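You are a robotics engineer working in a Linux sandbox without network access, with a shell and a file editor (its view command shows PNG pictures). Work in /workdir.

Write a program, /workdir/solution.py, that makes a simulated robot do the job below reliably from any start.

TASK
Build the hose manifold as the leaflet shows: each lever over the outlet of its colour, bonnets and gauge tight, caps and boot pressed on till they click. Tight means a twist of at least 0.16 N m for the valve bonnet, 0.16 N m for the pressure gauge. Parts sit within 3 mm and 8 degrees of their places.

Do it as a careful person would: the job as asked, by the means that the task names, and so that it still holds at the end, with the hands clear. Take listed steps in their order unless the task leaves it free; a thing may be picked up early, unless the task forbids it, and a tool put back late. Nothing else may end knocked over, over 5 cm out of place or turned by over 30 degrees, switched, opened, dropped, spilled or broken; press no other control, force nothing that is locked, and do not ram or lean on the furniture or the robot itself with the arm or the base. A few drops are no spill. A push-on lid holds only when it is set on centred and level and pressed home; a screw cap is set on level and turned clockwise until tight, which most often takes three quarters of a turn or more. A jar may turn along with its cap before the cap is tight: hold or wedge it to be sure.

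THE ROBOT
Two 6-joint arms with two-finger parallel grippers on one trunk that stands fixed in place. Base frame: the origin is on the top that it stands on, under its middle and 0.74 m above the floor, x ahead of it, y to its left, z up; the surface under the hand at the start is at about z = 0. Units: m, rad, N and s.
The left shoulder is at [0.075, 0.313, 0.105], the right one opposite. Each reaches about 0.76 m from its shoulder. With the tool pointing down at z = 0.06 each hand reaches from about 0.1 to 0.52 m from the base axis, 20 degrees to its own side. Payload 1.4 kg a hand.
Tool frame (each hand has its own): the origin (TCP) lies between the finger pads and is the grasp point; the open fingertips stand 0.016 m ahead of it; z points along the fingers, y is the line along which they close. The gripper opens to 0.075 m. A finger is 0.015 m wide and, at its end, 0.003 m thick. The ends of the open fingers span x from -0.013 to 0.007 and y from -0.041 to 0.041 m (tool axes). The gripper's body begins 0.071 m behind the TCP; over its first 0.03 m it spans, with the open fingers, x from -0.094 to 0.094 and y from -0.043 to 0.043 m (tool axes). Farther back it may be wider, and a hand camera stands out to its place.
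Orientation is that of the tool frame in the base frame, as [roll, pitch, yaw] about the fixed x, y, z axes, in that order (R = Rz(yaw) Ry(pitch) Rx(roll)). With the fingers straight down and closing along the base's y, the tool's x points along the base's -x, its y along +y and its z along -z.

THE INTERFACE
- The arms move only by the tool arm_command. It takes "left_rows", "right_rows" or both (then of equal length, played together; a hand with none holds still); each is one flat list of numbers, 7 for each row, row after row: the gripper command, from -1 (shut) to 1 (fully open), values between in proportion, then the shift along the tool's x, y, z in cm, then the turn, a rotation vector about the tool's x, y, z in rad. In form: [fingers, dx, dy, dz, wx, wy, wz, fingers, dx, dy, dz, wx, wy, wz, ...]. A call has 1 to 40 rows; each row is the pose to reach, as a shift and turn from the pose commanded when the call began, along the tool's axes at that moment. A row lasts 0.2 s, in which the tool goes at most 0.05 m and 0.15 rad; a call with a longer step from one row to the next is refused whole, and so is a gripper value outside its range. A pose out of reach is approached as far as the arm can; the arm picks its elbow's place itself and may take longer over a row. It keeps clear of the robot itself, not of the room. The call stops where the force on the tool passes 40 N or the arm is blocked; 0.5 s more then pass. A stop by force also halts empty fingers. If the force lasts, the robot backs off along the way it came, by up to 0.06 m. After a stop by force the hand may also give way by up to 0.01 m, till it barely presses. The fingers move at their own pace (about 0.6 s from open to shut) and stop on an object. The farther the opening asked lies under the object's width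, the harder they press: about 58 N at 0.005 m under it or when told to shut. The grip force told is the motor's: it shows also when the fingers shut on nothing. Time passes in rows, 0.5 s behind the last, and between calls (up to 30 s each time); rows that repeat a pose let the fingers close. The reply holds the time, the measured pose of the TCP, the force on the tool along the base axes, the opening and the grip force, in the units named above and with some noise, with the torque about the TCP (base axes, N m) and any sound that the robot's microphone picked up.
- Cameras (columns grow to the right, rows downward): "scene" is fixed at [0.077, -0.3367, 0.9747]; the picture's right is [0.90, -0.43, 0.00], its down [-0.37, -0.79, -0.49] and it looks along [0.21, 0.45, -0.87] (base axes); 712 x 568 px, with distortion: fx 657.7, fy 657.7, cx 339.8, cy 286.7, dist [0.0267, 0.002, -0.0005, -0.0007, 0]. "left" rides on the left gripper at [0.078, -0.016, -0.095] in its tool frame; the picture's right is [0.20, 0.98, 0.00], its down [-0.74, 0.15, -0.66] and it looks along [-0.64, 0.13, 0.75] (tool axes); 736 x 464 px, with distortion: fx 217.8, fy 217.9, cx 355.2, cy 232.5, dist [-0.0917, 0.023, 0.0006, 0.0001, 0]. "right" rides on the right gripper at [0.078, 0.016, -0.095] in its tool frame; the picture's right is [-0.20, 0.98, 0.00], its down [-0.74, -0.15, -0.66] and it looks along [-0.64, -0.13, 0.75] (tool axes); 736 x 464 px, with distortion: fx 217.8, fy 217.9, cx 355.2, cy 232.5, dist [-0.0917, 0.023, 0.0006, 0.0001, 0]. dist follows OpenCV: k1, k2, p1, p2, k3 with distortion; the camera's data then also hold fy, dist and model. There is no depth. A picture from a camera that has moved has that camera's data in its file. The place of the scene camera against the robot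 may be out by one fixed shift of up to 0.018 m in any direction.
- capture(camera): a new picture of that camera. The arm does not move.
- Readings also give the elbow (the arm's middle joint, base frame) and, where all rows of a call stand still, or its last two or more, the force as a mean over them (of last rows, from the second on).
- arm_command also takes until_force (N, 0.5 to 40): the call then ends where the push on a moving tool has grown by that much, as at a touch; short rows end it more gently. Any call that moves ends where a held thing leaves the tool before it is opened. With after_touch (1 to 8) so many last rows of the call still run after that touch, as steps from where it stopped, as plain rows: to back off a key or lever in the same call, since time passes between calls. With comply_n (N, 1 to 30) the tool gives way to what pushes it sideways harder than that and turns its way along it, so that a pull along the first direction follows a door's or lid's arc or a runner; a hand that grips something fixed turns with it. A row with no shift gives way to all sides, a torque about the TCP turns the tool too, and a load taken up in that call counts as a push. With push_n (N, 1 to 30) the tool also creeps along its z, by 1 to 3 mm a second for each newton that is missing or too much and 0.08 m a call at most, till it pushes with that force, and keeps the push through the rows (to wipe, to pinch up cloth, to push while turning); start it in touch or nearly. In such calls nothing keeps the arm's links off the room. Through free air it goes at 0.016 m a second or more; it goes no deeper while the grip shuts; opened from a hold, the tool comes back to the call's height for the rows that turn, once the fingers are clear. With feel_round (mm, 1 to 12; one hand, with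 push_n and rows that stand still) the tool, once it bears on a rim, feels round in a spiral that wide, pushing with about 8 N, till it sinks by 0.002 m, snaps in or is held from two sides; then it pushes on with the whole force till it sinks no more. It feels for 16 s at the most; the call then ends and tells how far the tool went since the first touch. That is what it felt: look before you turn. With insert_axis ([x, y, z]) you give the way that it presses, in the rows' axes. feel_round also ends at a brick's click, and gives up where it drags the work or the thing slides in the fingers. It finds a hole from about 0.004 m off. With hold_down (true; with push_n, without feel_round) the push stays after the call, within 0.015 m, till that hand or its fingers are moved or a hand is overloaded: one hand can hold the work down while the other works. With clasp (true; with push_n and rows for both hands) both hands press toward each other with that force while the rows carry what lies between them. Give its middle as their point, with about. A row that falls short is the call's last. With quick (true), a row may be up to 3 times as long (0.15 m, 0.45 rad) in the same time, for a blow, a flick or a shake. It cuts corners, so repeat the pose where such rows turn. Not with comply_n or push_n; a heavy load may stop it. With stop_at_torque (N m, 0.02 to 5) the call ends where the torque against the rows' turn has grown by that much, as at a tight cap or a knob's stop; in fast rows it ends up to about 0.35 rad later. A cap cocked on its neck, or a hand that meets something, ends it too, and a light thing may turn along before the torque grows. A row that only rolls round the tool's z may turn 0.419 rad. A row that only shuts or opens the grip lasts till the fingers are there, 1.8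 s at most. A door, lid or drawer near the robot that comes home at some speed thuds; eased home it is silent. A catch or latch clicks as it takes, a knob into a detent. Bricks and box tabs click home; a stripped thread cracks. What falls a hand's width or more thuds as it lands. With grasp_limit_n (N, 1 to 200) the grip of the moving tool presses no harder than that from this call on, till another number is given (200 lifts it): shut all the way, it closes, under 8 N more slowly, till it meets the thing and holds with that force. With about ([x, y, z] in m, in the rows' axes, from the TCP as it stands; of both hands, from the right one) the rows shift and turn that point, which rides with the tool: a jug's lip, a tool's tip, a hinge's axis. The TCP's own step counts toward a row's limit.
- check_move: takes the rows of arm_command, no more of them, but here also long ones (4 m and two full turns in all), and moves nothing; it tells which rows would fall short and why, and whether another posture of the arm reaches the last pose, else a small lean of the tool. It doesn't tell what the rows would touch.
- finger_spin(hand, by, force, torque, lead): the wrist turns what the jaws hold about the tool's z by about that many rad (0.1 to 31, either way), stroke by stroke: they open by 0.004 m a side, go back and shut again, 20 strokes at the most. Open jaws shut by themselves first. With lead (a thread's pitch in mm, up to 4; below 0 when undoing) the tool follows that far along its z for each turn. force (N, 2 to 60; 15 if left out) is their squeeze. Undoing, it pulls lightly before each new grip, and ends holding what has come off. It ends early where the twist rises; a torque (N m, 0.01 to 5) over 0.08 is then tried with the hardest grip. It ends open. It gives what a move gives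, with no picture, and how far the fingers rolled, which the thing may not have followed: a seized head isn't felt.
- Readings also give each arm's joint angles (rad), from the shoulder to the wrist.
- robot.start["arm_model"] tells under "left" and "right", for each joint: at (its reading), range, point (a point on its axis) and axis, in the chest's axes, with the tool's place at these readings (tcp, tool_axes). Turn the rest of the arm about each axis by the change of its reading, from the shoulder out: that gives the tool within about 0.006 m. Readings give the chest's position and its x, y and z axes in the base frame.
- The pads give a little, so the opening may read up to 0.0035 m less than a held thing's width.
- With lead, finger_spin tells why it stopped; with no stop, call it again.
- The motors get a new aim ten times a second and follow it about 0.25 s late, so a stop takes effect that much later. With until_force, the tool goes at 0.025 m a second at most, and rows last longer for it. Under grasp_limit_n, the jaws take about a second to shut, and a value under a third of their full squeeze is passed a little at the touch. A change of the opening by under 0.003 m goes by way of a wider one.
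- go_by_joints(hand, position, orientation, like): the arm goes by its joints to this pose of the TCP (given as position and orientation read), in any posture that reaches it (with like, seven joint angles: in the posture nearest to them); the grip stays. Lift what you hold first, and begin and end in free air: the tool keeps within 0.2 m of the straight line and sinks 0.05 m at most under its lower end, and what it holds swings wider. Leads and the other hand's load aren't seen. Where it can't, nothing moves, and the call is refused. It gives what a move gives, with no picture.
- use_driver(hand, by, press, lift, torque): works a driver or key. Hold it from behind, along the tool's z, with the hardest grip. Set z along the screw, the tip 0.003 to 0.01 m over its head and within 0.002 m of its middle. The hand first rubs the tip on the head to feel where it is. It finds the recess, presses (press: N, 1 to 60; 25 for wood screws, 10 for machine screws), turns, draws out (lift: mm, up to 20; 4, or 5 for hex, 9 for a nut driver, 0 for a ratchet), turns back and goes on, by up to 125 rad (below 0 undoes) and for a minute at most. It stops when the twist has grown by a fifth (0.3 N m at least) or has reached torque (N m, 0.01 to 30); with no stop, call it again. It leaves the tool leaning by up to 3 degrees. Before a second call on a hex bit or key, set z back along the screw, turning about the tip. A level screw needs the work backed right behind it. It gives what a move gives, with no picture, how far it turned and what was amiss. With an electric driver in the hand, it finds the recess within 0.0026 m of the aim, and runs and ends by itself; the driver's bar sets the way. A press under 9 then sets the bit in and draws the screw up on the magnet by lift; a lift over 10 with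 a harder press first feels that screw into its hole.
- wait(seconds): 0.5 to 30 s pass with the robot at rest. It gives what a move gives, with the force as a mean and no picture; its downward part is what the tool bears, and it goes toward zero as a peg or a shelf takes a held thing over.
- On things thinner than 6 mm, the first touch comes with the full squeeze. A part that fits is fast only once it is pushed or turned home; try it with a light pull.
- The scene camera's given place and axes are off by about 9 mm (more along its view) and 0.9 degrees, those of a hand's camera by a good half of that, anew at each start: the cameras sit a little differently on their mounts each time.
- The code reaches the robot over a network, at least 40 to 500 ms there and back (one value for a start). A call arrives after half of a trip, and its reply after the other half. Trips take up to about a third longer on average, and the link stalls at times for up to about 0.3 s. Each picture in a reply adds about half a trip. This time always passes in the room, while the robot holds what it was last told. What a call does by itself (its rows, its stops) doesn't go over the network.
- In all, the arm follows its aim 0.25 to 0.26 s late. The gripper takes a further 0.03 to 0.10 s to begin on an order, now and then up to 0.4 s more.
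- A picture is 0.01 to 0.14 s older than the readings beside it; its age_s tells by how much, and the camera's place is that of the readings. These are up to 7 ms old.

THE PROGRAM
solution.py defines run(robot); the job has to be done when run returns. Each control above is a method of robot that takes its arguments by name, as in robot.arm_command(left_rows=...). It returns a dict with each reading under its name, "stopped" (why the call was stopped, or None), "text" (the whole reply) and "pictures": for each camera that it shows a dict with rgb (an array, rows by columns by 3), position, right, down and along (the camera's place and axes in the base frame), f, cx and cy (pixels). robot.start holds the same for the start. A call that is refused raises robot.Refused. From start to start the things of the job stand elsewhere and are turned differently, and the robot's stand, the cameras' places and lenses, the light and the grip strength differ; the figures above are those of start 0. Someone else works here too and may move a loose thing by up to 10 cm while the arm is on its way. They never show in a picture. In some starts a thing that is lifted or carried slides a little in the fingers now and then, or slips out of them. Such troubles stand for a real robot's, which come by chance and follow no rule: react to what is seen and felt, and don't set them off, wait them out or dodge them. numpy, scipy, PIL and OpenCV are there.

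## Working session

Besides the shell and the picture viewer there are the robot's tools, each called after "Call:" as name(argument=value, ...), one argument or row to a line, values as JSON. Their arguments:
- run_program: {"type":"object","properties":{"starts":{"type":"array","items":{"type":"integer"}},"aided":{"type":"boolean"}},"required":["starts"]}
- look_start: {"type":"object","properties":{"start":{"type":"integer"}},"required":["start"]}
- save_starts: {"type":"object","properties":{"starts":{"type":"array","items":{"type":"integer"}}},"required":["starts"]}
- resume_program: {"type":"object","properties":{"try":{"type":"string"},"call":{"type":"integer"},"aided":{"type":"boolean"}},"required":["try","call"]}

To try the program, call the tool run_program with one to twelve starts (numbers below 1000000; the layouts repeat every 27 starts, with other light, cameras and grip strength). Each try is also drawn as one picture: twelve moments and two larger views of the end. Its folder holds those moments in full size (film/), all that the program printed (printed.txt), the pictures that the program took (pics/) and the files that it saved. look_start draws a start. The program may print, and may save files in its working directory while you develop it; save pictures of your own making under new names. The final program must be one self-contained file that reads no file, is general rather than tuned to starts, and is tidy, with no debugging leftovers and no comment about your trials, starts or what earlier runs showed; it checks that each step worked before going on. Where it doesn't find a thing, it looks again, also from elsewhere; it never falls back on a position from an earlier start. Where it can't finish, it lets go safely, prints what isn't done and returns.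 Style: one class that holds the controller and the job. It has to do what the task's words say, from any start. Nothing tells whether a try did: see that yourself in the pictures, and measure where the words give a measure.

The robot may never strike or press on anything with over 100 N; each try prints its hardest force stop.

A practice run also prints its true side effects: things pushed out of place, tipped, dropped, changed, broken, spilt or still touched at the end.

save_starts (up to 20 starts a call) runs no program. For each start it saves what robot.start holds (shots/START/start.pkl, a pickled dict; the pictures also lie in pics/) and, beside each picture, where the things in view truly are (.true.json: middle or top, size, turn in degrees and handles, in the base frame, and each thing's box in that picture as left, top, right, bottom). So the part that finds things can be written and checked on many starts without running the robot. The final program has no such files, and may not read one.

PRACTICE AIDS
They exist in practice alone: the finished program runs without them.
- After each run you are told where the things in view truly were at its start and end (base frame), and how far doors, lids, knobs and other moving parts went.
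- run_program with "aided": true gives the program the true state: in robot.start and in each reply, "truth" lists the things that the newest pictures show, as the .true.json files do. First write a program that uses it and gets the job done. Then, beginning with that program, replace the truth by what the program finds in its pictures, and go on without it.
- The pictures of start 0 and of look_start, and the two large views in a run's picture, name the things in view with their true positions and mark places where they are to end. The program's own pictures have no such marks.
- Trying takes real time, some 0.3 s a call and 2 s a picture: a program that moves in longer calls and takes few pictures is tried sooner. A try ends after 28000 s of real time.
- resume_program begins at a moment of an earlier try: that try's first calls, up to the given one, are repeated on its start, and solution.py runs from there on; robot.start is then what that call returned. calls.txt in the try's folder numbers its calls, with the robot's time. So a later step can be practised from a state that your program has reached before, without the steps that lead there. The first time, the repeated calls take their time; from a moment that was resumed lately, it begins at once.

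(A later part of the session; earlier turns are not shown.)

```bash
cd /workdir; cut -c1-170 runs/030_start0/out.txt
```

```text
237 ===== green lever
239     station 0.72 [0.0 0.9 -0.0]
244       steer 4 [-0.4 0.3 0.0]
245    flats 0.0067
245     TRUTH plug [0.441, 0.267, 0.068] -87 0 [0.016, 0.12]
246 pick green lever left [190.3 -134.7 7.1] yaw 93 tilt 11 skew 0 room 30 direct
248    look1 [0.7 0.1 -0.0] 0.70
250    look2 failed
252    not seen
252 pick green lever left [225.3 -24.5 7.5] yaw 40 tilt 11 skew 0 room 26 direct
254    look1 [1.7 -0.6 -0.0] 0.72
256    look2 [0.7 0.4 0.0] 0.51 depth z -2.2
258       steer 2 [-0.2 0.2 1.4]
259       touch 0.007956 0.002991 [283.8 -49.1 4.3]
260    TOUCH left 3.1 r 0.41 [-2.5 0.7 -0.1]
261    width 0.0221 [2.9 0.0 1.2]
263     held 0.49 [4.4 -0.1 2.1] axis [19.2 -19.5]
265     held 0.63 [5.6 0.1 2.9] axis [27.0 -11.1]
265     station 0.67 [-0.0 -1.5 -0.0]
268       steer 3 [0.4 0.6 0.6]
269     held 0.67 [5.8 0.2 3.1] axis [52.5 16.9]
269     station 0.78 [-0.6 1.9 -0.0]
273       steer 4 [-0.2 -0.1 1.0]
274    peck green lever 120 0 (0, 0) [0.6 0.6 -11.1] lag [13.2]
275     lift 0.007082 0.005332
276     held 0.67 [5.8 0.3 3.1] axis [82.0 -5.8]
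276     station 0.73 [0.4 -1.2 -0.0]
279       steer 3 [-0.1 0.1 1.4]
280    peck green lever 111 0 (0, 0) [0.1 -0.1 -10.5] lag [15.7]
281     lowered [0.4 -0.3 91.2]
284     station 0.68 [-0.6 -1.2 -0.0]
284   CHECK green lever 0.66 [-0.1 0.2 92.3] colour 0.88 0.95 heading -0.1
284     TRUTH lever [0.403, 0.265, 0.099] -87 4 [0.088, 0.11]
284 == checkpoint lever
284 ===== cap
284 pick cap left [187.2 29.1 4.8] yaw 0 tilt 11 skew 0 room 41 direct
286    look1 [0.5 -2.8 0.0] 0.96
288    look2 [-0.1 -0.6 0.0] 0.92 depth z -0.4
291       steer 3 [-0.5 -0.9 0.9]
292       touch 0.005753 0.00292 [188.3 25.4 4.9]
293       touch 0.005753 0.0001575 [188.2 25.4 4.8]
294    TOUCH left 3.7 r 0.30 [-2.4 3.9 0.2]
295       steer 1 [-0.9 0.1 0.0]
296       touch 0.005703 0.006308 [186.2 28.8 6.1]
297       touch 0.005703 0.001278 [186.3 29.5 4.8]
298    TOUCH left 3.8 r 0.30 [-0.6 -0.2 0.4]
299    width 0.0179 [0.3 0.0 1.3]
301     held 0.75 [0.0 0.2 1.1] axis [5.0 -0.8]
303     held 0.58 [0.1 0.2 1.2] axis [13.1 -6.5]
303     station 0.58 [-0.0 1.3 -0.0]
305       steer 2 [0.4 -0.2 -1.0]
306     held 0.68 [0.1 0.3 1.2] axis [18.6 -2.8]
306     station 0.63 [-0.2 1.3 -0.0]
311       steer 5 [0.1 -0.1 1.1]
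312    >> heard: snap
312    peck cap 120 0 (0, 0) [1.3 -0.8 -10.2] lag [18.9]
313    press 8 [436.2 255.2 110.1] [-0.6, -0.8, 9.6]
315    press 13 [436.3 255.6 109.3] [-1.8, -0.4, 12.4]
317    press 18 [436.6 256.0 109.0] [-0.8, -0.2, 18.5]
319    press 23 [436.6 256.6 108.1] [-2.1, -0.5, 22.4]
321    press 28 [435.6 256.2 104.9] [-3.8, 1.0, 24.1]
```

```bash
cd /workdir && ls && wc -l src/*.py && cat src/a_head.py && cat solution.py && cat rec.py && cat mk.sh ed.py
```

```text
__pycache__
c6.pkl
dev.py
ed.py
kin.py
lag.py
lay.py
main.py
mk.sh
mont.py
off.py
old
ortho.py
pics
rec.py
runs
sh.py
shots
shp.py
solution.py
src
start0
t1.py
t2.py
t3.py
t4.py
v
vis0.py
  115 src/a_head.py
  301 src/b_shapes.py
  264 src/c_motion.py
  207 src/d_see.py
  475 src/e_job.py
 1362 total
"""Builds the hose manifold with two soft arms and their hand cameras."""
from itertools import combinations, permutations, product
from types import SimpleNamespace as Record

import cv2
import numpy as np
from scipy.spatial.transform import Rotation

inv, norm, rad = np.linalg.inv, np.linalg.norm, np.radians
MM = 0.001


def turn(vector):
    return cv2.Rodrigues(np.asarray(vector, float))[0]


def turn_of(matrix):
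    return Rotation.from_matrix(matrix).as_rotvec()


def pose(position=(0, 0, 0), axes=np.eye(3)):
    result = np.eye(4)
    result[:3, :3], result[:3, 3] = axes, position
    return result


def nudge(six):
    return pose(six[:3], turn(six[3:6]))


def upright(position, yaw=0.0):
    return pose(position, turn([0, 0, yaw]))


def hand_pose(position, yaw, tilt):
    """Fingers down, leaning toward yaw by tilt, and closing along a level line."""
    return pose(position, turn([0, 0, yaw]) @ turn([0, np.pi - tilt, 0]))


def moved(frame, shift):
    return pose(frame[:3, 3] + shift, frame[:3, :3])


def carry(frame, points):
    return np.asarray(points, float) @ frame[:3, :3].T + frame[:3, 3]


def unit(vectors):
    return vectors / np.maximum(norm(vectors, axis=-1, keepdims=True), 1e-12)


def wrap(angle, period=2 * np.pi):
    return (angle + period / 2) % period - period / 2


def bearing(vector):
    return np.arctan2(vector[1], vector[0])


def polar(angle, length=1.0):
    return length * np.array([np.cos(angle), np.sin(angle), 0.0])


def without(items, item):
    return [other for other in items if other is not item]


UP = np.array([0.0, 0.0, 1.0])
TIP = pose((-0.002, 0, 0.016))  # the middle of the fingertips, in the tool frame
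JOINTS = [0, 1, 3, 4, 5, 6]
STIFFNESS = np.array([80, 80, 80, 10, 10, 10.0])
FRICTION = np.array([8, 7.5, 19, 11, 11, 13]) * 1e-3  # rad by which a joint trails its command
LOAD_FRICTION = np.array([0, 1.4, 0, 0, 0, 0]) * 1e-3  # and by how much more for each N m that it bears
ELBOW_STRAIGHT = 0.24
ERROR_SIZES = np.repeat([0.05, 0.005, 0.01, 0.003], [6, 3, 3, 6])  # joint offsets, camera shift and turn, sag per N m
# Corners of a finger in mm from the middle of the fingertips; y counts outward from its pad.
FINGER = np.array([(9, 0, 0), (-7, 0, 0), (9, 3, 0), (-7, 3, 0), (0, 30, -56), (9, 0, -81), (0, 20, -81),
                   (-92, 0, -81), (-92, 10, -81)])
OPEN_TIPS = np.array([(9.3, -38.9, 0), (9.3, 38.9, 0)]) * MM
WIDEST = 0.075
TRAVEL_HEIGHT = 0.145  # above everything on the table
SWING_REACH = 0.44  # short of the leaflet
PITCH = 0.0926  # from valve to valve
PORT = np.array([0.084, 0, 0])  # from the middle valve


def part(width, grip, mass, home, edges, turns=0, clicks=False):
    return Record(width=width * MM, grip=grip * MM, mass=mass, home=home * MM, edges=np.array(edges) * MM,
                  turns=turns, clicks=clicks)


# Width across the grip; height of the fingertips over the part's foot (0: they feel for the table); mass;
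# height of its foot when it is home; heights at which its foot must pass an edge on the way there.
PARTS = {
    "plug": part(14, 62, 0.3, 16, [72]),
    "ring": part(32, 0, 0.02, 64, [111, 90]),
    "bonnet": part(51, 10, 0.28, 62.5, [93, 72], turns=3),
    "gauge": part(43, 23, 0.1, 70.5, [79.4], turns=4),
    "boot": part(54, 9, 0.02, 90.5, [106], clicks=True),
    "collar": part(27, 0, 0.01, 84, [111, 90]),
    "cap": part(19, 0, 0.0, 107, [120], clicks=True),
    **{colour + " lever": part(22.2, 0, 0.07, 93, [120, 111]) for colour in ("green", "yellow", "blue")},
}
# Where to try a part that meets an edge: mm ahead and to the left.
SEARCH = [(0, 0), (0, 0), (1, 0), (-1, 0), (2, 0), (-2, 0), (0.5, 0.8), (0.5, -0.8), (-1, 0.8), (-1, -0.8), (3, 0), (-3, 0)]
# Places to look from: heading, reach, height, tilt, roll (degrees and m).
LOOKOUTS = {
    "right": [(30, 0.3, 0.16, 10, 0), (45, 0.42, 0.165, 17, 0), (60, 0.22, 0.145, 2, 0), (40, 0.3, 0.15, 6, 75),
              (20, 0.36, 0.24, 28, 0), (12, 0.43, 0.16, 17, 0), (5, 0.3, 0.15, 6, 75), (25, 0.33, 0.145, 6, -70),
              (-12, 0.36, 0.15, 12, 0), (0, 0.18, 0.14, 2, 0)],
    "left": [(-45, 0.22, 0.145, 2, 0), (-35, 0.3, 0.15, 6, 75), (-30, 0.42, 0.165, 17, 0), (-15, 0.3, 0.15, 6, -75),
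             (-8, 0.33, 0.24, 28, 0), (2, 0.42, 0.165, 17, 0), (15, 0.3, 0.15, 6, 75), (15, 0.18, 0.14, 2, 0),
             (35, 0.44, 0.16, 20, 0), (45, 0.3, 0.15, 6, -75), (45, 0.33, 0.24, 28, 0), (65, 0.42, 0.165, 17, 0),
             (75, 0.2, 0.145, 2, 0)],
}
import sys; sys.path.insert(0,'/workdir')
from main import *
import rec
def run(robot):
    b=rec.start(robot,('28','collar'))
    try:
        v=b.valves[0]
        for kind in (v.name+' lever','cap'):
            b.say('=====',kind); b.install(kind,v); b.keep(kind.split()[-1])
    finally: rec.finish(b)
import pickle,numpy as np,cv2,glob,os,sys,time
np.set_printoptions(precision=4,suppress=True,linewidth=200)
class Rec:
    """Proxy that logs every call (pictures without pixels)."""
    def __init__(s,robot): s.r=robot; s.start=robot.start; s.Refused=robot.Refused; s.log=[('start',{},s.strip(robot.start))]; s.lags=[]
    def strip(s,r): return {k:({c:{a:b for a,b in p.items() if a!='rgb'} for c,p in v.items()} if k=='pictures' else v) for k,v in r.items()}
    def __getattr__(s,name):
        def f(**kw):
            r=getattr(s.r,name)(**kw); s.log.append((name,kw,s.strip(r))); return r
        return f
    def save(s): pickle.dump(s.log,open('log.pkl','wb')); pickle.dump(s.lags,open('lags.pkl','wb'))
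def rundir(run):
    """'-' = newest, '12.5' = call 12 start 5, '-.5' = newest call, start 5"""
    run=str(run); n,_,k=run.partition('.')
    if n=='-': n=sorted(glob.glob('/workdir/runs/*'))[-1].split('/')[-1][:3]
    return sorted(glob.glob(f'/workdir/runs/{int(n):03d}_*'+(f'start{k}' if k else '')))[0]
def load(run):
    d=rundir(run); L=pickle.load(open(d+'/log.pkl','rb')); F=sorted(glob.glob(d+'/pics/*.png'),key=lambda f:int(os.path.basename(f).split('_')[0]))
    F=F[len(F)-sum(len(r.get('pictures') or {}) for n,k,r in L[1:]):]; i=0
    for name,kw,r in L:
        for c,p in (r.get('pictures') or {}).items():
            if name=='start': p['file']=d+f'/pics/000_{c}.png'
            else: p['file']=F[i]; i+=1
    return L
def pixels(p):
    if 'rgb' not in p: p['rgb']=np.ascontiguousarray(cv2.imread(p['file'])[...,::-1])
    return p
def mont(ims,out='/workdir/v/a.png',cols=2,labels=None,scale=1):
    ims=[cv2.resize(np.ascontiguousarray(i[...,::-1]),None,fx=scale,fy=scale,interpolation=cv2.INTER_CUBIC if scale>1 else cv2.INTER_AREA) for i in ims]
    H=max(i.shape[0] for i in ims);W=max(i.shape[1] for i in ims)
    ims=[cv2.copyMakeBorder(i,0,H-i.shape[0],0,W-i.shape[1],0) for i in ims]
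    for k,i in enumerate(ims): cv2.putText(i,str(labels[k] if labels else k),(4,14),0,0.45,(0,255,255),1)
    ims+=[ims[0]*0]*(-len(ims)%cols)
    cv2.imwrite(out,np.vstack([np.hstack(ims[k:k+cols]) for k in range(0,len(ims),cols)]))
def devclass(Base):
    import main
    class D(Base):
        def say(s,*a):
            f=lambda x: '['+' '.join('%.1f'%(1000*k) for k in x)+']' if isinstance(x,np.ndarray) else '%.4g'%x if isinstance(x,float) else str(x)
            print(len(s.robot.log)+s.__dict__.get('base',0)-1,*map(f,a),file=OUT,flush=True)
        def show(s,view,solids,frame,blockers=()):
            SHOW.append((len(s.robot.log)-1,main.outline(view,solids,frame,blockers)[1].astype(np.float32)))
        def keep(s,tag):
            for v in s.shots: v.image=v.colours=v.open=None
            d={k:v for k,v in s.__dict__.items() if k!='robot'}; d['base']=len(s.robot.log)+s.__dict__.get('base',0)-1
            pickle.dump(d,open(f'state_{tag}.pkl','wb')); s.say('== checkpoint',tag)
        def truth(s,name):
            T=[t for t in s.robot.log[-1][2].get('truth') or [] if name in t['name']]; p=s.tip(s.left)[:3,3]
            if T: t=min(T,key=lambda t:np.linalg.norm(t['centre']-p)); s.say('    TRUTH',name,t['centre'],t.get('yaw'),t.get('tilt'),t['foot_top_z'])
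    return D
SHOW=[]; OUT=None
def start(robot,state=None):
    global OUT
    import main
    OUT=open('out.txt','w'); robot=Rec(robot); D=devclass(main.ManifoldBuilder)
    if state is None: return D(robot)
    b=D.__new__(D); b.__dict__.update(pickle.load(open(rundir(state[0])+f'/state_{state[1]}.pkl','rb'))); b.robot=robot; robot.log[0][1]['base']=b.base; return b
def finish(b):
    b.robot.save(); pickle.dump(SHOW,open('show.pkl','wb'))
cd /workdir; cat src/[a-z]_*.py > main.py
def ed(name,*pairs):
    import glob
    p=glob.glob(f'/workdir/src/{name}_*.py')[0]; s=open(p).read()
    for a,b in zip(pairs[::2],pairs[1::2]):
        assert s.count(a)==1,(s.count(a),a)
        s=s.replace(a,b)
    open(p,'w').write(s)
def cut(name,first,last,new):
    """replace from the start of first up to (not including) last"""
    import glob
    p=glob.glob(f'/workdir/src/{name}_*.py')[0]; s=open(p).read()
    assert s.count(first)==1,(s.count(first),first)
    i=s.index(first); j=len(s) if last is None else s.index(last,i+1)
    open(p,'w').write(s[:i]+new+s[j:])
```

```bash
cd /workdir && cat src/b_shapes.py
```

```text
# ------------------------------------------------------------------ shapes (lengths in mm)

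PLAIN, RED, BRASS, GREEN, BLUE, BLACK, WHITE, STEEL = range(8)
ALONG_X, ALONG_Y = turn([0, np.pi / 2, 0]), turn([-np.pi / 2, 0, 0])


def solid(half, low, high, colour, hole=None, at=(0, 0, 0), axes=np.eye(3), edges="TBStb"):
    """A cylinder (half is a radius) or a block (half is a pair). Its edges are those at the Top, Bottom
    and Sides, and at the top and bottom of its hole."""
    return Record(round=np.isscalar(half), half=np.array(half) * MM, low=low * MM, high=high * MM, colour=colour,
                  hole=None if hole is None else np.array(hole) * MM, frame=pose(np.array(at) * MM, axes), edges=edges)


def placed(solids, frame):
    return [Record(**{**vars(s), "frame": frame @ s.frame}) for s in solids]


def lever_shape(colour):
    return [solid((13.3, 11.1), 0, 14.8, STEEL, (6.6, 4.3), edges="TBSt"),
            solid((10, 5.3), 3, 11.3, STEEL, at=(23.3, 0, 0), edges="T"),
            solid((27.3, 9.3), 2, 13, colour, at=(60.3, 0, 0), edges="TB")]


SHAPES = {
    "plug": [solid(16, 0, 47.6, BRASS), solid(7, 47.6, 74, STEEL), solid((5.65, 3.8), 74, 95, STEEL),
             solid(3.25, 95, 104, STEEL)],
    "ring": [solid(16, 0, 14, WHITE, 7.5)],
    "bonnet": [solid(25.3, 0, 21.4, BRASS, 7.5, edges="TBSt")],
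    "gauge": [solid(21.7, 17, 37, STEEL, edges="BS"), solid(19.7, 36, 37.3, WHITE, edges="T"), solid(6, 0, 17, BRASS)],
    "boot": [solid(27, 0, 19.8, BLACK, 19.6, edges="TBSt")],
    "collar": [solid(13.5, 0, 9, BLACK, 7.7)],
    "green lever": lever_shape(GREEN), "yellow lever": lever_shape(BRASS), "blue lever": lever_shape(BLUE),
    "cap": [solid(9.5, 0, 9.5, RED), solid(6.5, 9.5, 13, RED, edges="")],
    "stand": [solid((30, 30), 0, 5, BRASS, edges="T"), solid(20, 5, 19, BRASS, 7.4, edges="TBSt")],
    "seat": [solid(20.4, 61, 72, BRASS, 16.6, edges="TSt"), solid(26, 5, 58, RED, 17, edges="")],
    "port": [solid(13, 76, 79.4, BRASS, 6.4, edges="Tt"), solid(24, 5, 60, RED, edges="")],
}
# The plug with a round head, while it isn't known which way its flats lie.
ANY_PLUG = [*SHAPES["plug"][:2], solid(6, 74, 95, STEEL, edges=""), SHAPES["plug"][3]]
BODY = [solid((33, 126), 0, 60, RED, at=(62, 0, 0)), solid((30, 44), 0, 82, STEEL, at=(106, 0, 0)),
        *(solid((53, 26), 0, 58, RED, at=(-22, side * PITCH / MM, 0)) for side in (1, 0, -1))]
ROBOT = [solid(55, 0, 1000, BLACK), *(solid((60, 100), 0, 12, BLACK, at=(60, y, 0)) for y in (300, -300)),
         *(solid(50, 0, 140, BLACK, at=(60, y, 0)) for y in (300, -300))]


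def leaning(angle, foot):
    """The pose of a round thing that has tipped over the edge of its foot."""
    return pose((0, 0, foot * MM * np.sin(rad(angle))), turn([0, rad(angle), 0]))


ALL_ROUND = rad(np.arange(0, 360, 12))
STANDING = [(np.eye(4), [0.0])]
RESTS = {"gauge": STANDING + [(leaning(47, 6), ALL_ROUND)], "plug": STANDING + [(leaning(90, 16), ALL_ROUND)],
         "stand": [(np.eye(4), ALL_ROUND[:8])]}


def main_solid(kind):
    return next(s for s in SHAPES[kind] if s.colour != STEEL)


def middle_of(kind):
    main = main_solid(kind)
    return main.frame[:3, 3] + UP * (main.high if main.colour == WHITE else (main.low + main.high) / 2)


def top_of(solids):
    return max(s.high + s.frame[2, 3] for s in solids)


def clearance(solids, points):
    """How far each point stays off the solids, which count as reaching down to the table."""
    least = np.full(len(points), 1.0)
    for s in solids:
        local = (points - s.frame[:3, 3]) @ s.frame[:3, :3]
        beside = norm(local[:, :2], axis=1) - s.half if s.round else (abs(local[:, :2]) - s.half).max(1)
        below = s.low - local[:, 2] if s.frame[2, 2] < 0.95 else -1
        least = np.minimum(least, np.maximum(np.maximum(beside, below), local[:, 2] - s.high))
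    return least


def hand_points():
    """Points all over one finger, and over the gripper's body and camera."""
    lines = np.vstack([np.linspace(*ends, 12) for ends in combinations(FINGER, 2)])
    finger = lines[np.unique(np.round(lines / 8), axis=0, return_index=True)[1]]
    body = list(product(range(-92, 97, 17), range(-44, 45, 22), [-87]))
    camera = unit(np.array(list(product((-1, 0, 1), repeat=3)), float)) * [20, 36, 20] + [80, 0, -111]
    return finger * MM, np.vstack([body, camera]) * MM


FINGER_POINTS, PALM_POINTS = hand_points()


def chord(is_round, half, start, direction):
    """Where rays enter and leave an endless cylinder or square tube."""
    start, direction = start[:2], np.where(abs(direction[:, :2]) < 1e-9, 1e-9, direction[:, :2])
    if is_round:
        a, b = (direction ** 2).sum(1), direction @ start
        root = np.sqrt(np.maximum(b * b - a * (start @ start - half * half), 0))
        return (-b - root) / a, (-b + root) / a
    one, other = (-half - start) / direction, (half - start) / direction
    return np.minimum(one, other).max(1), np.maximum(one, other).min(1)


def cast(solids, eye, rays):
    """How far each ray goes, in lengths of itself, and the colour that it meets."""
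    reach, colour = np.full(len(rays), np.inf), np.full(len(rays), -1)
    for s in solids:
        start, direction = (eye - s.frame[:3, 3]) @ s.frame[:3, :3], rays @ s.frame[:3, :3]
        slope = np.where(abs(direction[:, 2]) < 1e-9, 1e-9, direction[:, 2])
        one, other = (s.low + 1e-4 - start[2]) / slope, (s.high - 1e-4 - start[2]) / slope
        enter, leave = chord(s.round, s.half - 1e-4, start, direction)
        enter, leave = np.maximum(enter, np.minimum(one, other)), np.minimum(leave, np.maximum(one, other))
        inside = np.zeros(len(rays), bool)
        if s.hole is not None:
            hole_in, hole_out = chord(s.round, s.hole + 1e-4, start, direction)
            inside = (hole_in < enter) & (enter < hole_out)
            enter = np.where(inside, hole_out, enter)
        hit = (enter < leave) & (enter > 0) & (enter < reach)
        reach[hit], colour[hit] = enter[hit], np.where(inside, STEEL, s.colour)[hit]
    return reach, colour


def edges_of(solids, eye, step):
    """Points on the edges and outlines of solids, and the direction of the edge at each."""
    all_points, all_directions = [], []
    for s in solids:
        seen_from, points, directions, lines = carry(inv(s.frame), eye), [], [], []
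        for half, z, name in ((s.half, s.high, "T"), (s.half, s.low, "B"), (s.hole, s.high, "t"), (s.hole, s.low, "b")):
            if half is None or name not in s.edges:
                continue
            if s.round:
                angles = np.linspace(0, 2 * np.pi, max(12, int(2 * np.pi * half / step)), endpoint=False)
                points.append(np.c_[half * np.cos(angles), half * np.sin(angles), z + 0 * angles])
                directions.append(np.c_[-np.sin(angles), np.cos(angles), 0 * angles])
            else:
                corners = [(*(half * sign), z) for sign in ((1, 1), (-1, 1), (-1, -1), (1, -1))]
                lines += [(corners[i - 1], corners[i]) for i in range(4)]
        if "S" in s.edges:
            feet = [] if s.round else [s.half * (i, j) for i in (1, -1) for j in (1, -1)]
            if s.round and norm(seen_from[:2]) > 1.05 * s.half:
                spread = np.arccos(s.half / norm(seen_from[:2]))
                feet = [polar(bearing(seen_from) + side * spread, s.half)[:2] for side in (1, -1)]
            lines += [((*foot, s.low), (*foot, s.high)) for foot in feet]
        for first, last in np.array(lines):
            count = max(2, int(norm(last - first) / step))
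            points.append(first + (last - first) * (np.arange(count)[:, None] + 0.5) / count)
            directions.append(np.tile(unit(last - first), (count, 1)))
        if points:
            all_points.append(carry(s.frame, np.vstack(points)))
            all_directions.append(np.vstack(directions) @ s.frame[:3, :3].T)
    return np.vstack(all_points), np.vstack(all_directions)


# ------------------------------------------------------------------ pictures


def camera_pose(picture):
    axes = np.transpose([picture["right"], picture["down"], picture["along"]])
    return pose(picture["position"], Rotation.from_matrix(axes).as_matrix())


def read_pose(reply, hand):
    return pose(reply[hand + "_position"], Rotation.from_euler("xyz", reply[hand + "_orientation"]).as_matrix()) @ TIP


def to_pixels(view, points):
    """Where points, given in the camera's frame, show in the picture."""
    depth = np.maximum(points[..., 2], 1e-3)
    x, y = points[..., 0] / depth, points[..., 1] / depth
    k1, k2, p1, p2, k3 = view.distortion
    r = x * x + y * y
    gain = 1 + r * (k1 + r * (k2 + r * k3))
    return np.stack([x * gain + 2 * p1 * x * y + p2 * (r + 2 * x * x),
                     y * gain + p1 * (r + 2 * y * y) + 2 * p2 * x * y], -1) * view.focal + view.centre


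def project(view, points):
    return to_pixels(view, carry(inv(view.pose), points))


def rays_of(view, pixels):
    """The directions, in the base frame, in which pixels look."""
    seen = np.clip((np.reshape(pixels, (-1, 2)) - view.centre) / view.focal, -1.8, 1.8)
    flat = np.c_[seen, np.ones(len(seen))]
    for _ in range(8):
        flat[:, :2] += 0.7 * (seen - (to_pixels(view, flat) - view.centre) / view.focal)
    return unit(flat @ view.pose[:3, :3].T)


def on_level(view, pixels, height):
    rays, eye = rays_of(view, pixels), view.pose[:3, 3]
    return eye + rays * ((height - eye[2]) / np.minimum(rays[:, 2], -1e-3))[:, None]


def value_at(image, pixels):
    height, width = image.shape[:2]
    return image[np.clip(np.round(pixels[..., 1]), 0, height - 1).astype(int),
                 np.clip(np.round(pixels[..., 0]), 0, width - 1).astype(int)]


def colours_of(image, grey):
    """Names the colour of each pixel; grey is the colour of the table."""
    hue, saturation, value = cv2.split(cv2.cvtColor((image * (grey.mean() / grey)).astype(np.float32), cv2.COLOR_RGB2HSV))
    light = image.mean(2)
    small = cv2.resize(light.astype(np.uint8), None, fx=0.25, fy=0.25, interpolation=cv2.INTER_AREA)
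    around = cv2.resize(cv2.medianBlur(small, 27), light.shape[::-1]).astype(np.float32)
    colours = np.zeros(light.shape, np.uint8)
    colours[(light > np.minimum(1.1 * around + 3, (around + 255) / 2)) & (saturation < 0.25)] = WHITE
    colours[light < 0.6 * around] = BLACK
    strong = (saturation > 0.3) & (saturation * value > 16)
    for colour, low, high in ((BRASS, 21, 66), (GREEN, 85, 175), (BLUE, 195, 250)):
        colours[strong & (hue > low) & (hue < high)] = colour
    colours[strong & (saturation > 0.42) & ((hue < 21) | (hue > 340))] = RED
    return colours


def outline(view, solids, frame, blockers=()):
    """The visible edges of solids at frame: their points (in that frame), pixels and normals in the picture."""
    eye = carry(inv(frame), view.pose[:3, 3])
    points, directions = edges_of(solids, eye, norm(eye - solids[0].frame[:3, 3] - UP * solids[0].high) / 150)
    to_camera = inv(view.pose) @ frame
    pixels = to_pixels(view, carry(to_camera, points))
    along = unit(to_pixels(view, carry(to_camera, points + 1e-4 * directions)) - pixels)
    shows = value_at(view.open, pixels) & (carry(to_camera, points)[:, 2] > 0.02)
    shows &= cast([*solids, *placed(blockers, inv(frame))], eye, points - eye)[0] > 0.999
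    return points[shows], pixels[shows], along[shows][:, ::-1] * [1, -1]


def nearest_edges(view, pixels, normals, window):
    """How far along each normal the picture has an edge, and how distinct that edge is (0 to 1)."""
    steps = np.arange(-window - 1.5, window + 1.51, 0.5)
    where = (pixels[:, None] + normals[:, None] * steps[:, None]).astype(np.float32)
    profile = cv2.remap(view.image, where[..., 0], where[..., 1], cv2.INTER_LINEAR, borderMode=cv2.BORDER_REPLICATE)
    slope, steps = norm(profile[:, 2:] - profile[:, :-2], axis=2), steps[1:-1]
    peaks = (slope[:, 1:-1] >= slope[:, :-2]) & (slope[:, 1:-1] > slope[:, 2:])
    best = (peaks * np.sqrt(slope[:, 1:-1]) * np.exp(-0.5 * (steps[1:-1] / window) ** 2)).argmax(1) + 1
    before, peak, after = (slope[np.arange(len(pixels)), best + i] for i in (-1, 0, 1))
    offset = steps[best] + np.clip(0.25 * (before - after) / np.minimum(before - 2 * peak + after, -1e-6), -0.5, 0.5)
    return offset, peaks.any(1) * np.clip((peak - 3) / 12, 0, 1)


def best_shift(view, pixels, normals, window):
    """The shift in the picture that lays most of an outline onto edges."""
    steps = np.arange(-window, window + 1)
    shifts = np.stack(np.meshgrid(steps, steps), -1).reshape(-1, 2)
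    where = pixels[:, None] + shifts
    right, down = ((value_at(view.image, where + e) - value_at(view.image, where - e)) / 2 for e in np.eye(2))
    across = norm(right * normals[:, None, :1] + down * normals[:, None, 1:], axis=2)
    along = norm(right * normals[:, None, 1:] - down * normals[:, None, :1], axis=2)
    scores = np.clip((across - along) / (across + 6), 0, 1).mean(0)
    return shifts[(scores * (1 - 0.15 * (norm(shifts, axis=1) / window) ** 2)).argmax()]


def fit(view, solids, frame, spread, search=0, blockers=(), pivot=(0, 0, 0), axes=np.eye(3)):
    """Lays solids onto the edges in a picture, starting from frame.

    spread tells how far the frame may be off: shifts along axes, and turns about the base's axes at pivot.
    Returns the new frame and the share of the outline that lies on edges."""
    spread, state, anchor = np.array(spread, float) + 1e-7, np.zeros(6), carry(frame, pivot)

    def frame_at(six):
        return pose(anchor + axes @ six[:3], turn(six[3:])) @ pose(-anchor) @ frame

    for window in ((0,) if search else ()) + (3, 2, 1.5, 1.5):
        points, pixels, normals = outline(view, solids, frame_at(state), blockers)
        if len(points) < 12:
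            return frame, 0.0
        if window:
            offsets, weights = nearest_edges(view, pixels, normals, window)
        else:
            offsets, weights = normals @ best_shift(view, pixels, normals, search), np.ones(len(points))
        jacobian = np.transpose([((project(view, carry(frame_at(state + 1e-5 * e), points)) - pixels) * normals).sum(1)
                                 for e in np.eye(6)]) / 1e-5
        weights = weights * min(1, 80 / len(points))
        step = np.zeros(6)
        for scale in (window + 1, window / 2 + 0.1, window / 3 + 0.1):
            robust = weights / (1 + ((offsets - jacobian @ step) / scale) ** 2)
            step = np.linalg.solve(jacobian.T @ (jacobian * robust[:, None]) + np.diag(spread ** -2),
                                   jacobian.T @ (offsets * robust) - state / spread ** 2)
        state = state + step
    on_edges = (abs(offsets - jacobian @ step) < 0.8) * weights / min(1, 80 / len(points))
    return frame_at(state), on_edges.mean()


def colour_match(view, solids, frame, blockers=()):
    """How well the colours in the picture are those of solids at frame (0 to 1), and the share that is in view."""
    solids = placed(solids, frame)
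    corners = project(view, edges_of(solids, view.pose[:3, 3], 0.008)[0])
    low, high = corners.min(0), corners.max(0)
    low, high = low - 0.12 * (high - low) - 2, high + 0.12 * (high - low) + 2
    pixels = np.stack(np.meshgrid(*np.linspace(low, high, 28).T), -1).reshape(-1, 2)
    rays, eye = rays_of(view, pixels), view.pose[:3, 3]
    reach, expected = cast(solids, eye, rays)
    shows = value_at(view.open, pixels) & (cast(blockers, eye, rays)[0] >= reach)
    seen, colours = value_at(view.colours, pixels), list(dict.fromkeys(s.colour for s in solids if s.colour != STEEL))
    inside, outside = [shows & (expected == colour) for colour in colours], shows & (expected < 0)
    if inside[0].sum() < 10 or outside.sum() < 10:
        return 0.0, 0.0
    right = min((seen[where] == colour).mean() for where, colour in zip(inside, colours) if where.sum() >= inside[0].sum())
    return right - (seen[outside] == colours[0]).mean(), shows[expected >= 0].mean()
```

```bash
cd /workdir && cat src/c_motion.py
```

```text
class Trouble(Exception):
    """A step did not work."""


class ManifoldBuilder:
    def __init__(self, robot):
        self.robot, self.reply = robot, robot.start
        self.left, self.right = self.arms = [self.make_arm(name) for name in ("left", "right")]
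        self.shots, self.marks, self.things = [], [], []  # pictures, all things ever seen, and those that lie about
        self.body, self.valves, self.port = None, [], None

    # ---------------------------------------------------------------- the arms

    def make_arm(self, name):
        start = self.robot.start
        model, chest = start["arm_model"][name], np.array(start["chest position"])
        tcp = pose(model["tcp"] + chest, Rotation.from_matrix(np.transpose(model["tool_axes"])).as_matrix())
        arm = Record(name=name, side=1 if name == "left" else -1, tip=tcp @ TIP, opening=WIDEST,
                     zero=np.array(model["at"])[JOINTS], limits=np.array(model["range"])[JOINTS].T,
                     points=np.array(model["point"])[JOINTS] + chest, axes=unit(np.array(model["axis"])[JOINTS]),
                     errors=np.zeros(18), grey=None, width=start[name + "_width"], held=None, parked=False,
                     in_step=False)
        arm.base = arm.points[0] * [1, 1, 0]
        arm.mount = inv(read_pose(start, name)) @ camera_pose(start["pictures"][name])
        arm.q = arm.aim = arm.zero
        return arm

    def forward(self, arm, q):
        """The fingertips' pose, and a point and the axis of each joint."""
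        rotation, shift, points, axes = np.eye(3), np.zeros(3), [], []
        for point, axis, angle in zip(arm.points, arm.axes, q - arm.zero):
            points.append(rotation @ point + shift)
            axes.append(rotation @ axis)
            rotation = rotation @ turn(axis * angle)
            shift = points[-1] - rotation @ point
        return pose(shift, rotation) @ arm.tip, np.array(points), np.array(axes)

    def jacobian(self, arm, q, point=None):
        tip, points, axes = self.forward(arm, q)
        return np.vstack([np.cross(axes, (tip[:3, 3] if point is None else point) - points).T, axes.T])

    def inverse(self, arm, goal, q=None, margin=0.0):
        """Joint angles for a pose of the fingertips, or None if it is out of reach."""
        if q is None:
            q = np.array([bearing(goal[:3, 3] - arm.base) * arm.axes[0, 2], 0.4, 1.4, 1.2, np.pi / 2, 0])
        weights = np.array([1, 1, 1, 0.2, 0.2, 0.2])
        for _ in range(25):
            tip, points, axes = self.forward(arm, q)
            error = np.r_[goal[:3, 3] - tip[:3, 3], cv2.Rodrigues(goal[:3, :3] @ tip[:3, :3].T)[0].ravel()] * weights
            if norm(error) < 2e-5:
                return q
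            jacobian = np.vstack([np.cross(axes, tip[:3, 3] - points).T, axes.T]) * weights[:, None]
            step = jacobian.T @ np.linalg.solve(jacobian @ jacobian.T + 1e-6 * np.eye(6), error)
            q = np.clip(q + step * min(1, 0.5 / abs(step).max()), arm.limits[0] + margin, arm.limits[1] - margin)
        return None

    def weight_torque(self, arm, q):
        tip, points, axes = self.forward(arm, q)
        masses = [(1.5, (points[1] + points[2]) / 2, 2), (1.0, (points[2] + points[3]) / 2, 3),
                  (0.45, points[4], 4), (0.4, points[5], 5), (0.7, carry(tip, [0, 0, -0.106]), 6)]
        return sum(mass * (np.cross(centre - points, -9.81 * UP) * axes).sum(1) * (np.arange(6) < joints)
                   for mass, centre, joints in masses)

    def bend(self, arm, q):
        """By how much the joints truly lie off their readings."""
        return arm.errors[:6] + arm.errors[12:] * self.weight_torque(arm, q)

    def tip(self, arm):
        return self.forward(arm, arm.q + self.bend(arm, arm.q))[0]

    def joints_for(self, arm, goal, q=None, margin=0.03):
        """The joint readings at which the fingertips truly are at goal, or None."""
        q = self.inverse(arm, goal, q)
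        if q is None:
            return None
        q = q - self.bend(arm, q - arm.errors[:6])
        inside = (q > arm.limits[0] + margin).all() and (q < arm.limits[1] - margin).all()
        return q if inside and q[2] > ELBOW_STRAIGHT + 4 * margin else None

    def blend(self, arm, tip, q, doubt):
        """The joint angles that best agree with a read pose and with the angles q, which may be off by doubt."""
        here, noise = self.forward(arm, q)[0], np.repeat([0.0001, 0.0006], 3)
        error = np.r_[(tip - here)[:3, 3], turn_of(tip[:3, :3] @ here[:3, :3].T)] / noise
        jacobian = self.jacobian(arm, q) / noise[:, None]
        return q + np.linalg.solve(jacobian.T @ jacobian + np.eye(6) / doubt ** 2, jacobian.T @ error)

    def note(self, arm, reply):
        self.reply = reply
        [self.say("   >>", l[:200]) for l in reply["text"].split("\n") if not l.startswith(("time", "left", "right", "chest", "taken", "stops so"))] #D
        arm.q = self.blend(arm, read_pose(reply, arm.name), np.array(reply[arm.name + "_joint angles"])[JOINTS], 0.0008)
        arm.width = reply[arm.name + "_width"]

    def take_command(self, arm, q):
        """Makes the commanded pose known exactly."""
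        tcp = self.forward(arm, q)[0] @ inv(TIP)
        reply = self.robot.go_by_joints(hand=arm.name, position=tcp[:3, 3].tolist(),
                                        orientation=Rotation.from_matrix(tcp[:3, :3]).as_euler("xyz").tolist())
        arm.aim, arm.in_step = q, True
        self.note(arm, reply)

    def drive(self, arm, path, opening=None, **options):
        """Commands the joint angles in path, one row each, with more rows where a step is too long."""
        if opening is not None:
            arm.opening = opening
        rows, last = [], arm.aim
        for q in np.clip(path, *(arm.limits + [[0.003], [-0.003]])):
            step = inv(self.forward(arm, last)[0] @ inv(TIP)) @ self.forward(arm, q)[0] @ inv(TIP)
            count = int(max(norm(step[:3, 3]) / 0.042, norm(turn_of(step[:3, :3])) / 0.13)) + 1
            rows += [last + (q - last) * (i + 1) / count for i in range(count)]
            last = q
        for first in range(0, len(rows), 40):
            origin, numbers = inv(self.forward(arm, arm.aim)[0] @ inv(TIP)), []
            for q in rows[first:first + 40]:
                step = origin @ self.forward(arm, q)[0] @ inv(TIP)
                numbers += [np.clip(2 * arm.opening / WIDEST - 1, -1, 1), *step[:3, 3] * 100, *turn_of(step[:3, :3])]
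            before = arm.q #D
            reply = self.robot.arm_command(**{arm.name + "_rows": [float(x) for x in numbers]}, **options)
            arm.aim = arm.q if reply["stopped"] else q
            self.note(arm, reply)
            self.robot.lags.append((arm.side, arm.held and arm.held.kind, before, q, arm.q, rows[-4:], self.weight_torque(arm, arm.q), self.jacobian(arm, arm.q)[2])) #D
            if reply["stopped"] or "out of reach" in reply["text"]:
                arm.aim, arm.in_step = arm.q, False
            if arm.held and ("left the tool" in reply["text"] or arm.width < arm.held.width - 0.005):
                kind, arm.held = arm.held.kind, None
                raise Trouble(f"the {kind} slipped out of the fingers")
            if arm.aim is not q:
                return False
        return True

    def lead_for(self, arm, change, q=None):
        """How far the command must be ahead for the joints to move by change against friction and the held load."""
        q = arm.q if q is None else q
        friction = FRICTION + LOAD_FRICTION * abs(self.weight_torque(arm, q))
        load = PARTS[arm.held.kind].mass * 9.81 * self.jacobian(arm, q)[2] / STIFFNESS if arm.held else 0
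        return load + np.clip(change / 0.002, -1, 1) * friction

    def follow(self, arm, path, opening=None, rest=1, **options):
        """Moves the joints along path, allowing for their friction."""
        before = [arm.q, *path]
        aims = [q + self.lead_for(arm, q - before[max(i - 1, 0)], q) for i, q in enumerate(path)]
        return self.drive(arm, aims + aims[-1:] * rest, opening, **options)

    def joint_path(self, arm, poses):
        """Joint angles for poses. Where one is out of reach, the hand leans outward till it isn't."""
        path = [arm.q]
        for goal in poses:
            across = polar(bearing(goal[:3, 3] - arm.base) - np.pi / 2)
            leans = (pose(goal[:3, 3], turn(across * rad(lean)) @ goal[:3, :3]) for lean in range(0, 60, 2))
            solutions = (self.joints_for(arm, leaned, path[-1], margin=0.01) for leaned in leans)
            path.append(next((q for q in solutions if q is not None), None))
            if path[-1] is None:
                raise Trouble("a place is out of reach")
        return path[1:]

    def glide(self, arm, goal, step=0.015, **options):
        """Moves the fingertips in a straight line."""
        start = self.tip(arm)
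        shift, twist = goal[:3, 3] - start[:3, 3], turn_of(goal[:3, :3] @ start[:3, :3].T)
        count = int(max(norm(shift) / step, norm(twist) / 0.1)) + 1
        poses = [pose(start[:3, 3] + shift * share, turn(twist * share) @ start[:3, :3])
                 for share in np.arange(1, count + 1) / count]
        return self.follow(arm, self.joint_path(arm, poses), **options)

    def swing(self, arm, start, goal):
        """Poses from start to goal that go round the arm's base."""
        first, last = (bearing(end[:3, 3] - arm.base) for end in (start, goal))
        one, other = inv(upright(arm.base, first)) @ start, inv(upright(arm.base, last)) @ goal
        rolls = [wrap(bearing(end[:3, 1]) - np.pi / 2) for end in (one, other)]
        levels = [turn([0, 0, -roll]) @ end[:3, :3] for roll, end in zip(rolls, (one, other))]
        twist = turn_of(levels[1] @ levels[0].T)
        count = int(max((abs(last - first) * 0.5 + norm(other[:3, 3] - one[:3, 3])) / 0.035,
                        (abs(last - first) + abs(rolls[1] - rolls[0]) + norm(twist)) / 0.13)) + 1
        return [upright(arm.base, first + (last - first) * share) @ pose(
            one[:3, 3] + (other[:3, 3] - one[:3, 3]) * share,
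            turn([0, 0, rolls[0] + (rolls[1] - rolls[0]) * share]) @ turn(twist * share) @ levels[0])
            for share in np.arange(1, count + 1) / count]

    def fly(self, arm, goal, opening=None):
        """Goes up, round the arm's base over everything, and down to goal."""
        other = without(self.arms, arm)[0]
        if arm.parked:
            self.park(other)
        arm.parked = False
        if not arm.in_step:
            self.take_command(arm, arm.q)
        height, stops = TRAVEL_HEIGHT + (PARTS[arm.held.kind].grip if arm.held else 0), []
        for end in (self.tip(arm), goal):
            over, outward = moved(end, UP * max(height - end[2, 3], 0)), end[:3, 3] * [1, 1, 0] - arm.base
            stops.append([end, over, moved(over, unit(outward) * min(SWING_REACH - norm(outward), 0))])
        nearby = norm((stops[0][0] - goal)[:2, 3]) < 0.06
        stops = stops[0][:3 - nearby] + stops[1][:3 - nearby][::-1]
        poses = [p for leg in zip(stops, stops[1:]) for p in self.swing(arm, *leg)]
        if not self.follow(arm, self.joint_path(arm, poses), opening, rest=2):
            raise Trouble("the arm was stopped on its way")

    def park(self, arm):
        if not arm.parked:
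            heading = arm.side * rad(40)
            self.fly(arm, hand_pose(arm.base + polar(heading, 0.27) + UP * 0.17, heading, rad(14)))
            arm.parked = True

    def steer(self, arm, goal, tolerance, point=(0, 0, 0), height_tolerance=0.0015, tries=7):
        """Brings a point of the hand to goal with three joints, while friction holds the others still.

        Two wrist joints move it over the table, the shoulder moves it up and down. A joint sticks
        on a short step, so it is tapped along by pulses."""
        extra = np.zeros(6)
        for attempt in range(tries + 1):
            here = carry(self.tip(arm), point)
            miss = goal - here
            if attempt == tries or (norm(miss[:2]) < tolerance and abs(miss[2]) < height_tolerance):
                self.say("      steer", attempt, miss) #D
                return
            jacobian, change = self.jacobian(arm, arm.q + arm.errors[:6], here)[:3], np.zeros(6)
            change[[1, 3, 4]] = np.linalg.lstsq(jacobian[:, [1, 3, 4]], miss, rcond=0.03)[0]
            if abs(change[1] * jacobian[2, 1]) < 0.8 * height_tolerance:
                change[[1, 3, 4]] = 0, *np.linalg.lstsq(jacobian[:2, 3:5], miss[:2], rcond=0.03)[0]
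            change[3:5] *= abs(change[3:5]) * norm(jacobian[:2, 3:5], axis=0) > 0.6 * tolerance
            start, way, short = arm.q, np.sign(change), (abs(change) < 0.009) & (STIFFNESS < 20)
            extra *= extra * way > 0
            step = start + 0.9 * change + self.lead_for(arm, way) + extra
            self.drive(arm, [step + short * (1.3 * change + 0.7 * FRICTION * way),
                             np.where(short, start + change + self.lead_for(arm, 0 * way), step)])
            extra += way * 0.004 * ((arm.q - start) * way < 0.4 * abs(change))

    def dip(self, arm, depth, rows=2):
        """Lowers (or lifts) the hand by the shoulder alone, which hardly moves it sideways; returns how far it sank."""
        height, change = self.tip(arm)[2, 3], np.zeros(6)
        change[1] = -depth / self.jacobian(arm, arm.q)[2, 1]
        lead = self.lead_for(arm, np.sign(change))
        self.drive(arm, [arm.q + lead + change * (row + 1) / rows for row in range(rows)])
        return height - self.tip(arm)[2, 3]

    def dip_drift(self, arm, depth):
        """Where the hand gets to by such a dip."""
        way = self.jacobian(arm, arm.q)[:3, 1]
        return -way / way[2] * depth

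    def touch_down(self, arm):
        """Lowers the hand till it bears on something."""
        step = 0.02 * abs(self.jacobian(arm, arm.q)[2, 1])
        for _ in range(6):
            sunk = self.dip(arm, step, rows=3)
            self.say("      touch", step, sunk, self.tip(arm)[:3, 3]) #D
            if sunk < 0.4 * step:
                return self.rest(arm)
        raise Trouble("the hand found nothing to bear on")

    def press(self, arm, force, point=(0, 0, 0)):
        """Presses straight down with a point of the hand for a moment; tells whether something clicked."""
        start, load = arm.q, self.lead_for(arm, np.zeros(6))
        twist = self.jacobian(arm, start, carry(self.tip(arm), point))[2] * -force / STIFFNESS
        lead = self.lead_for(arm, np.clip(twist / 20, -0.001, 0.001))
        self.drive(arm, [start + lead + twist * share for share in (0.2, 0.4, 0.6, 0.8, 1, 1)])
        clicked = "snap" in self.reply["text"]
        self.say("   press", force, self.tip(arm)[:3, 3], self.reply[arm.name + "_wrist_force"]) #D
        self.drive(arm, [start + load] * 2)
        return clicked or "snap" in self.reply["text"]

    def rest(self, arm, opening=None):
        """Takes all strain off the arm where it stands, and sets the jaws."""
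        self.drive(arm, [arm.q + self.lead_for(arm, np.zeros(6))] * (1 if opening is None else 4), opening)
```

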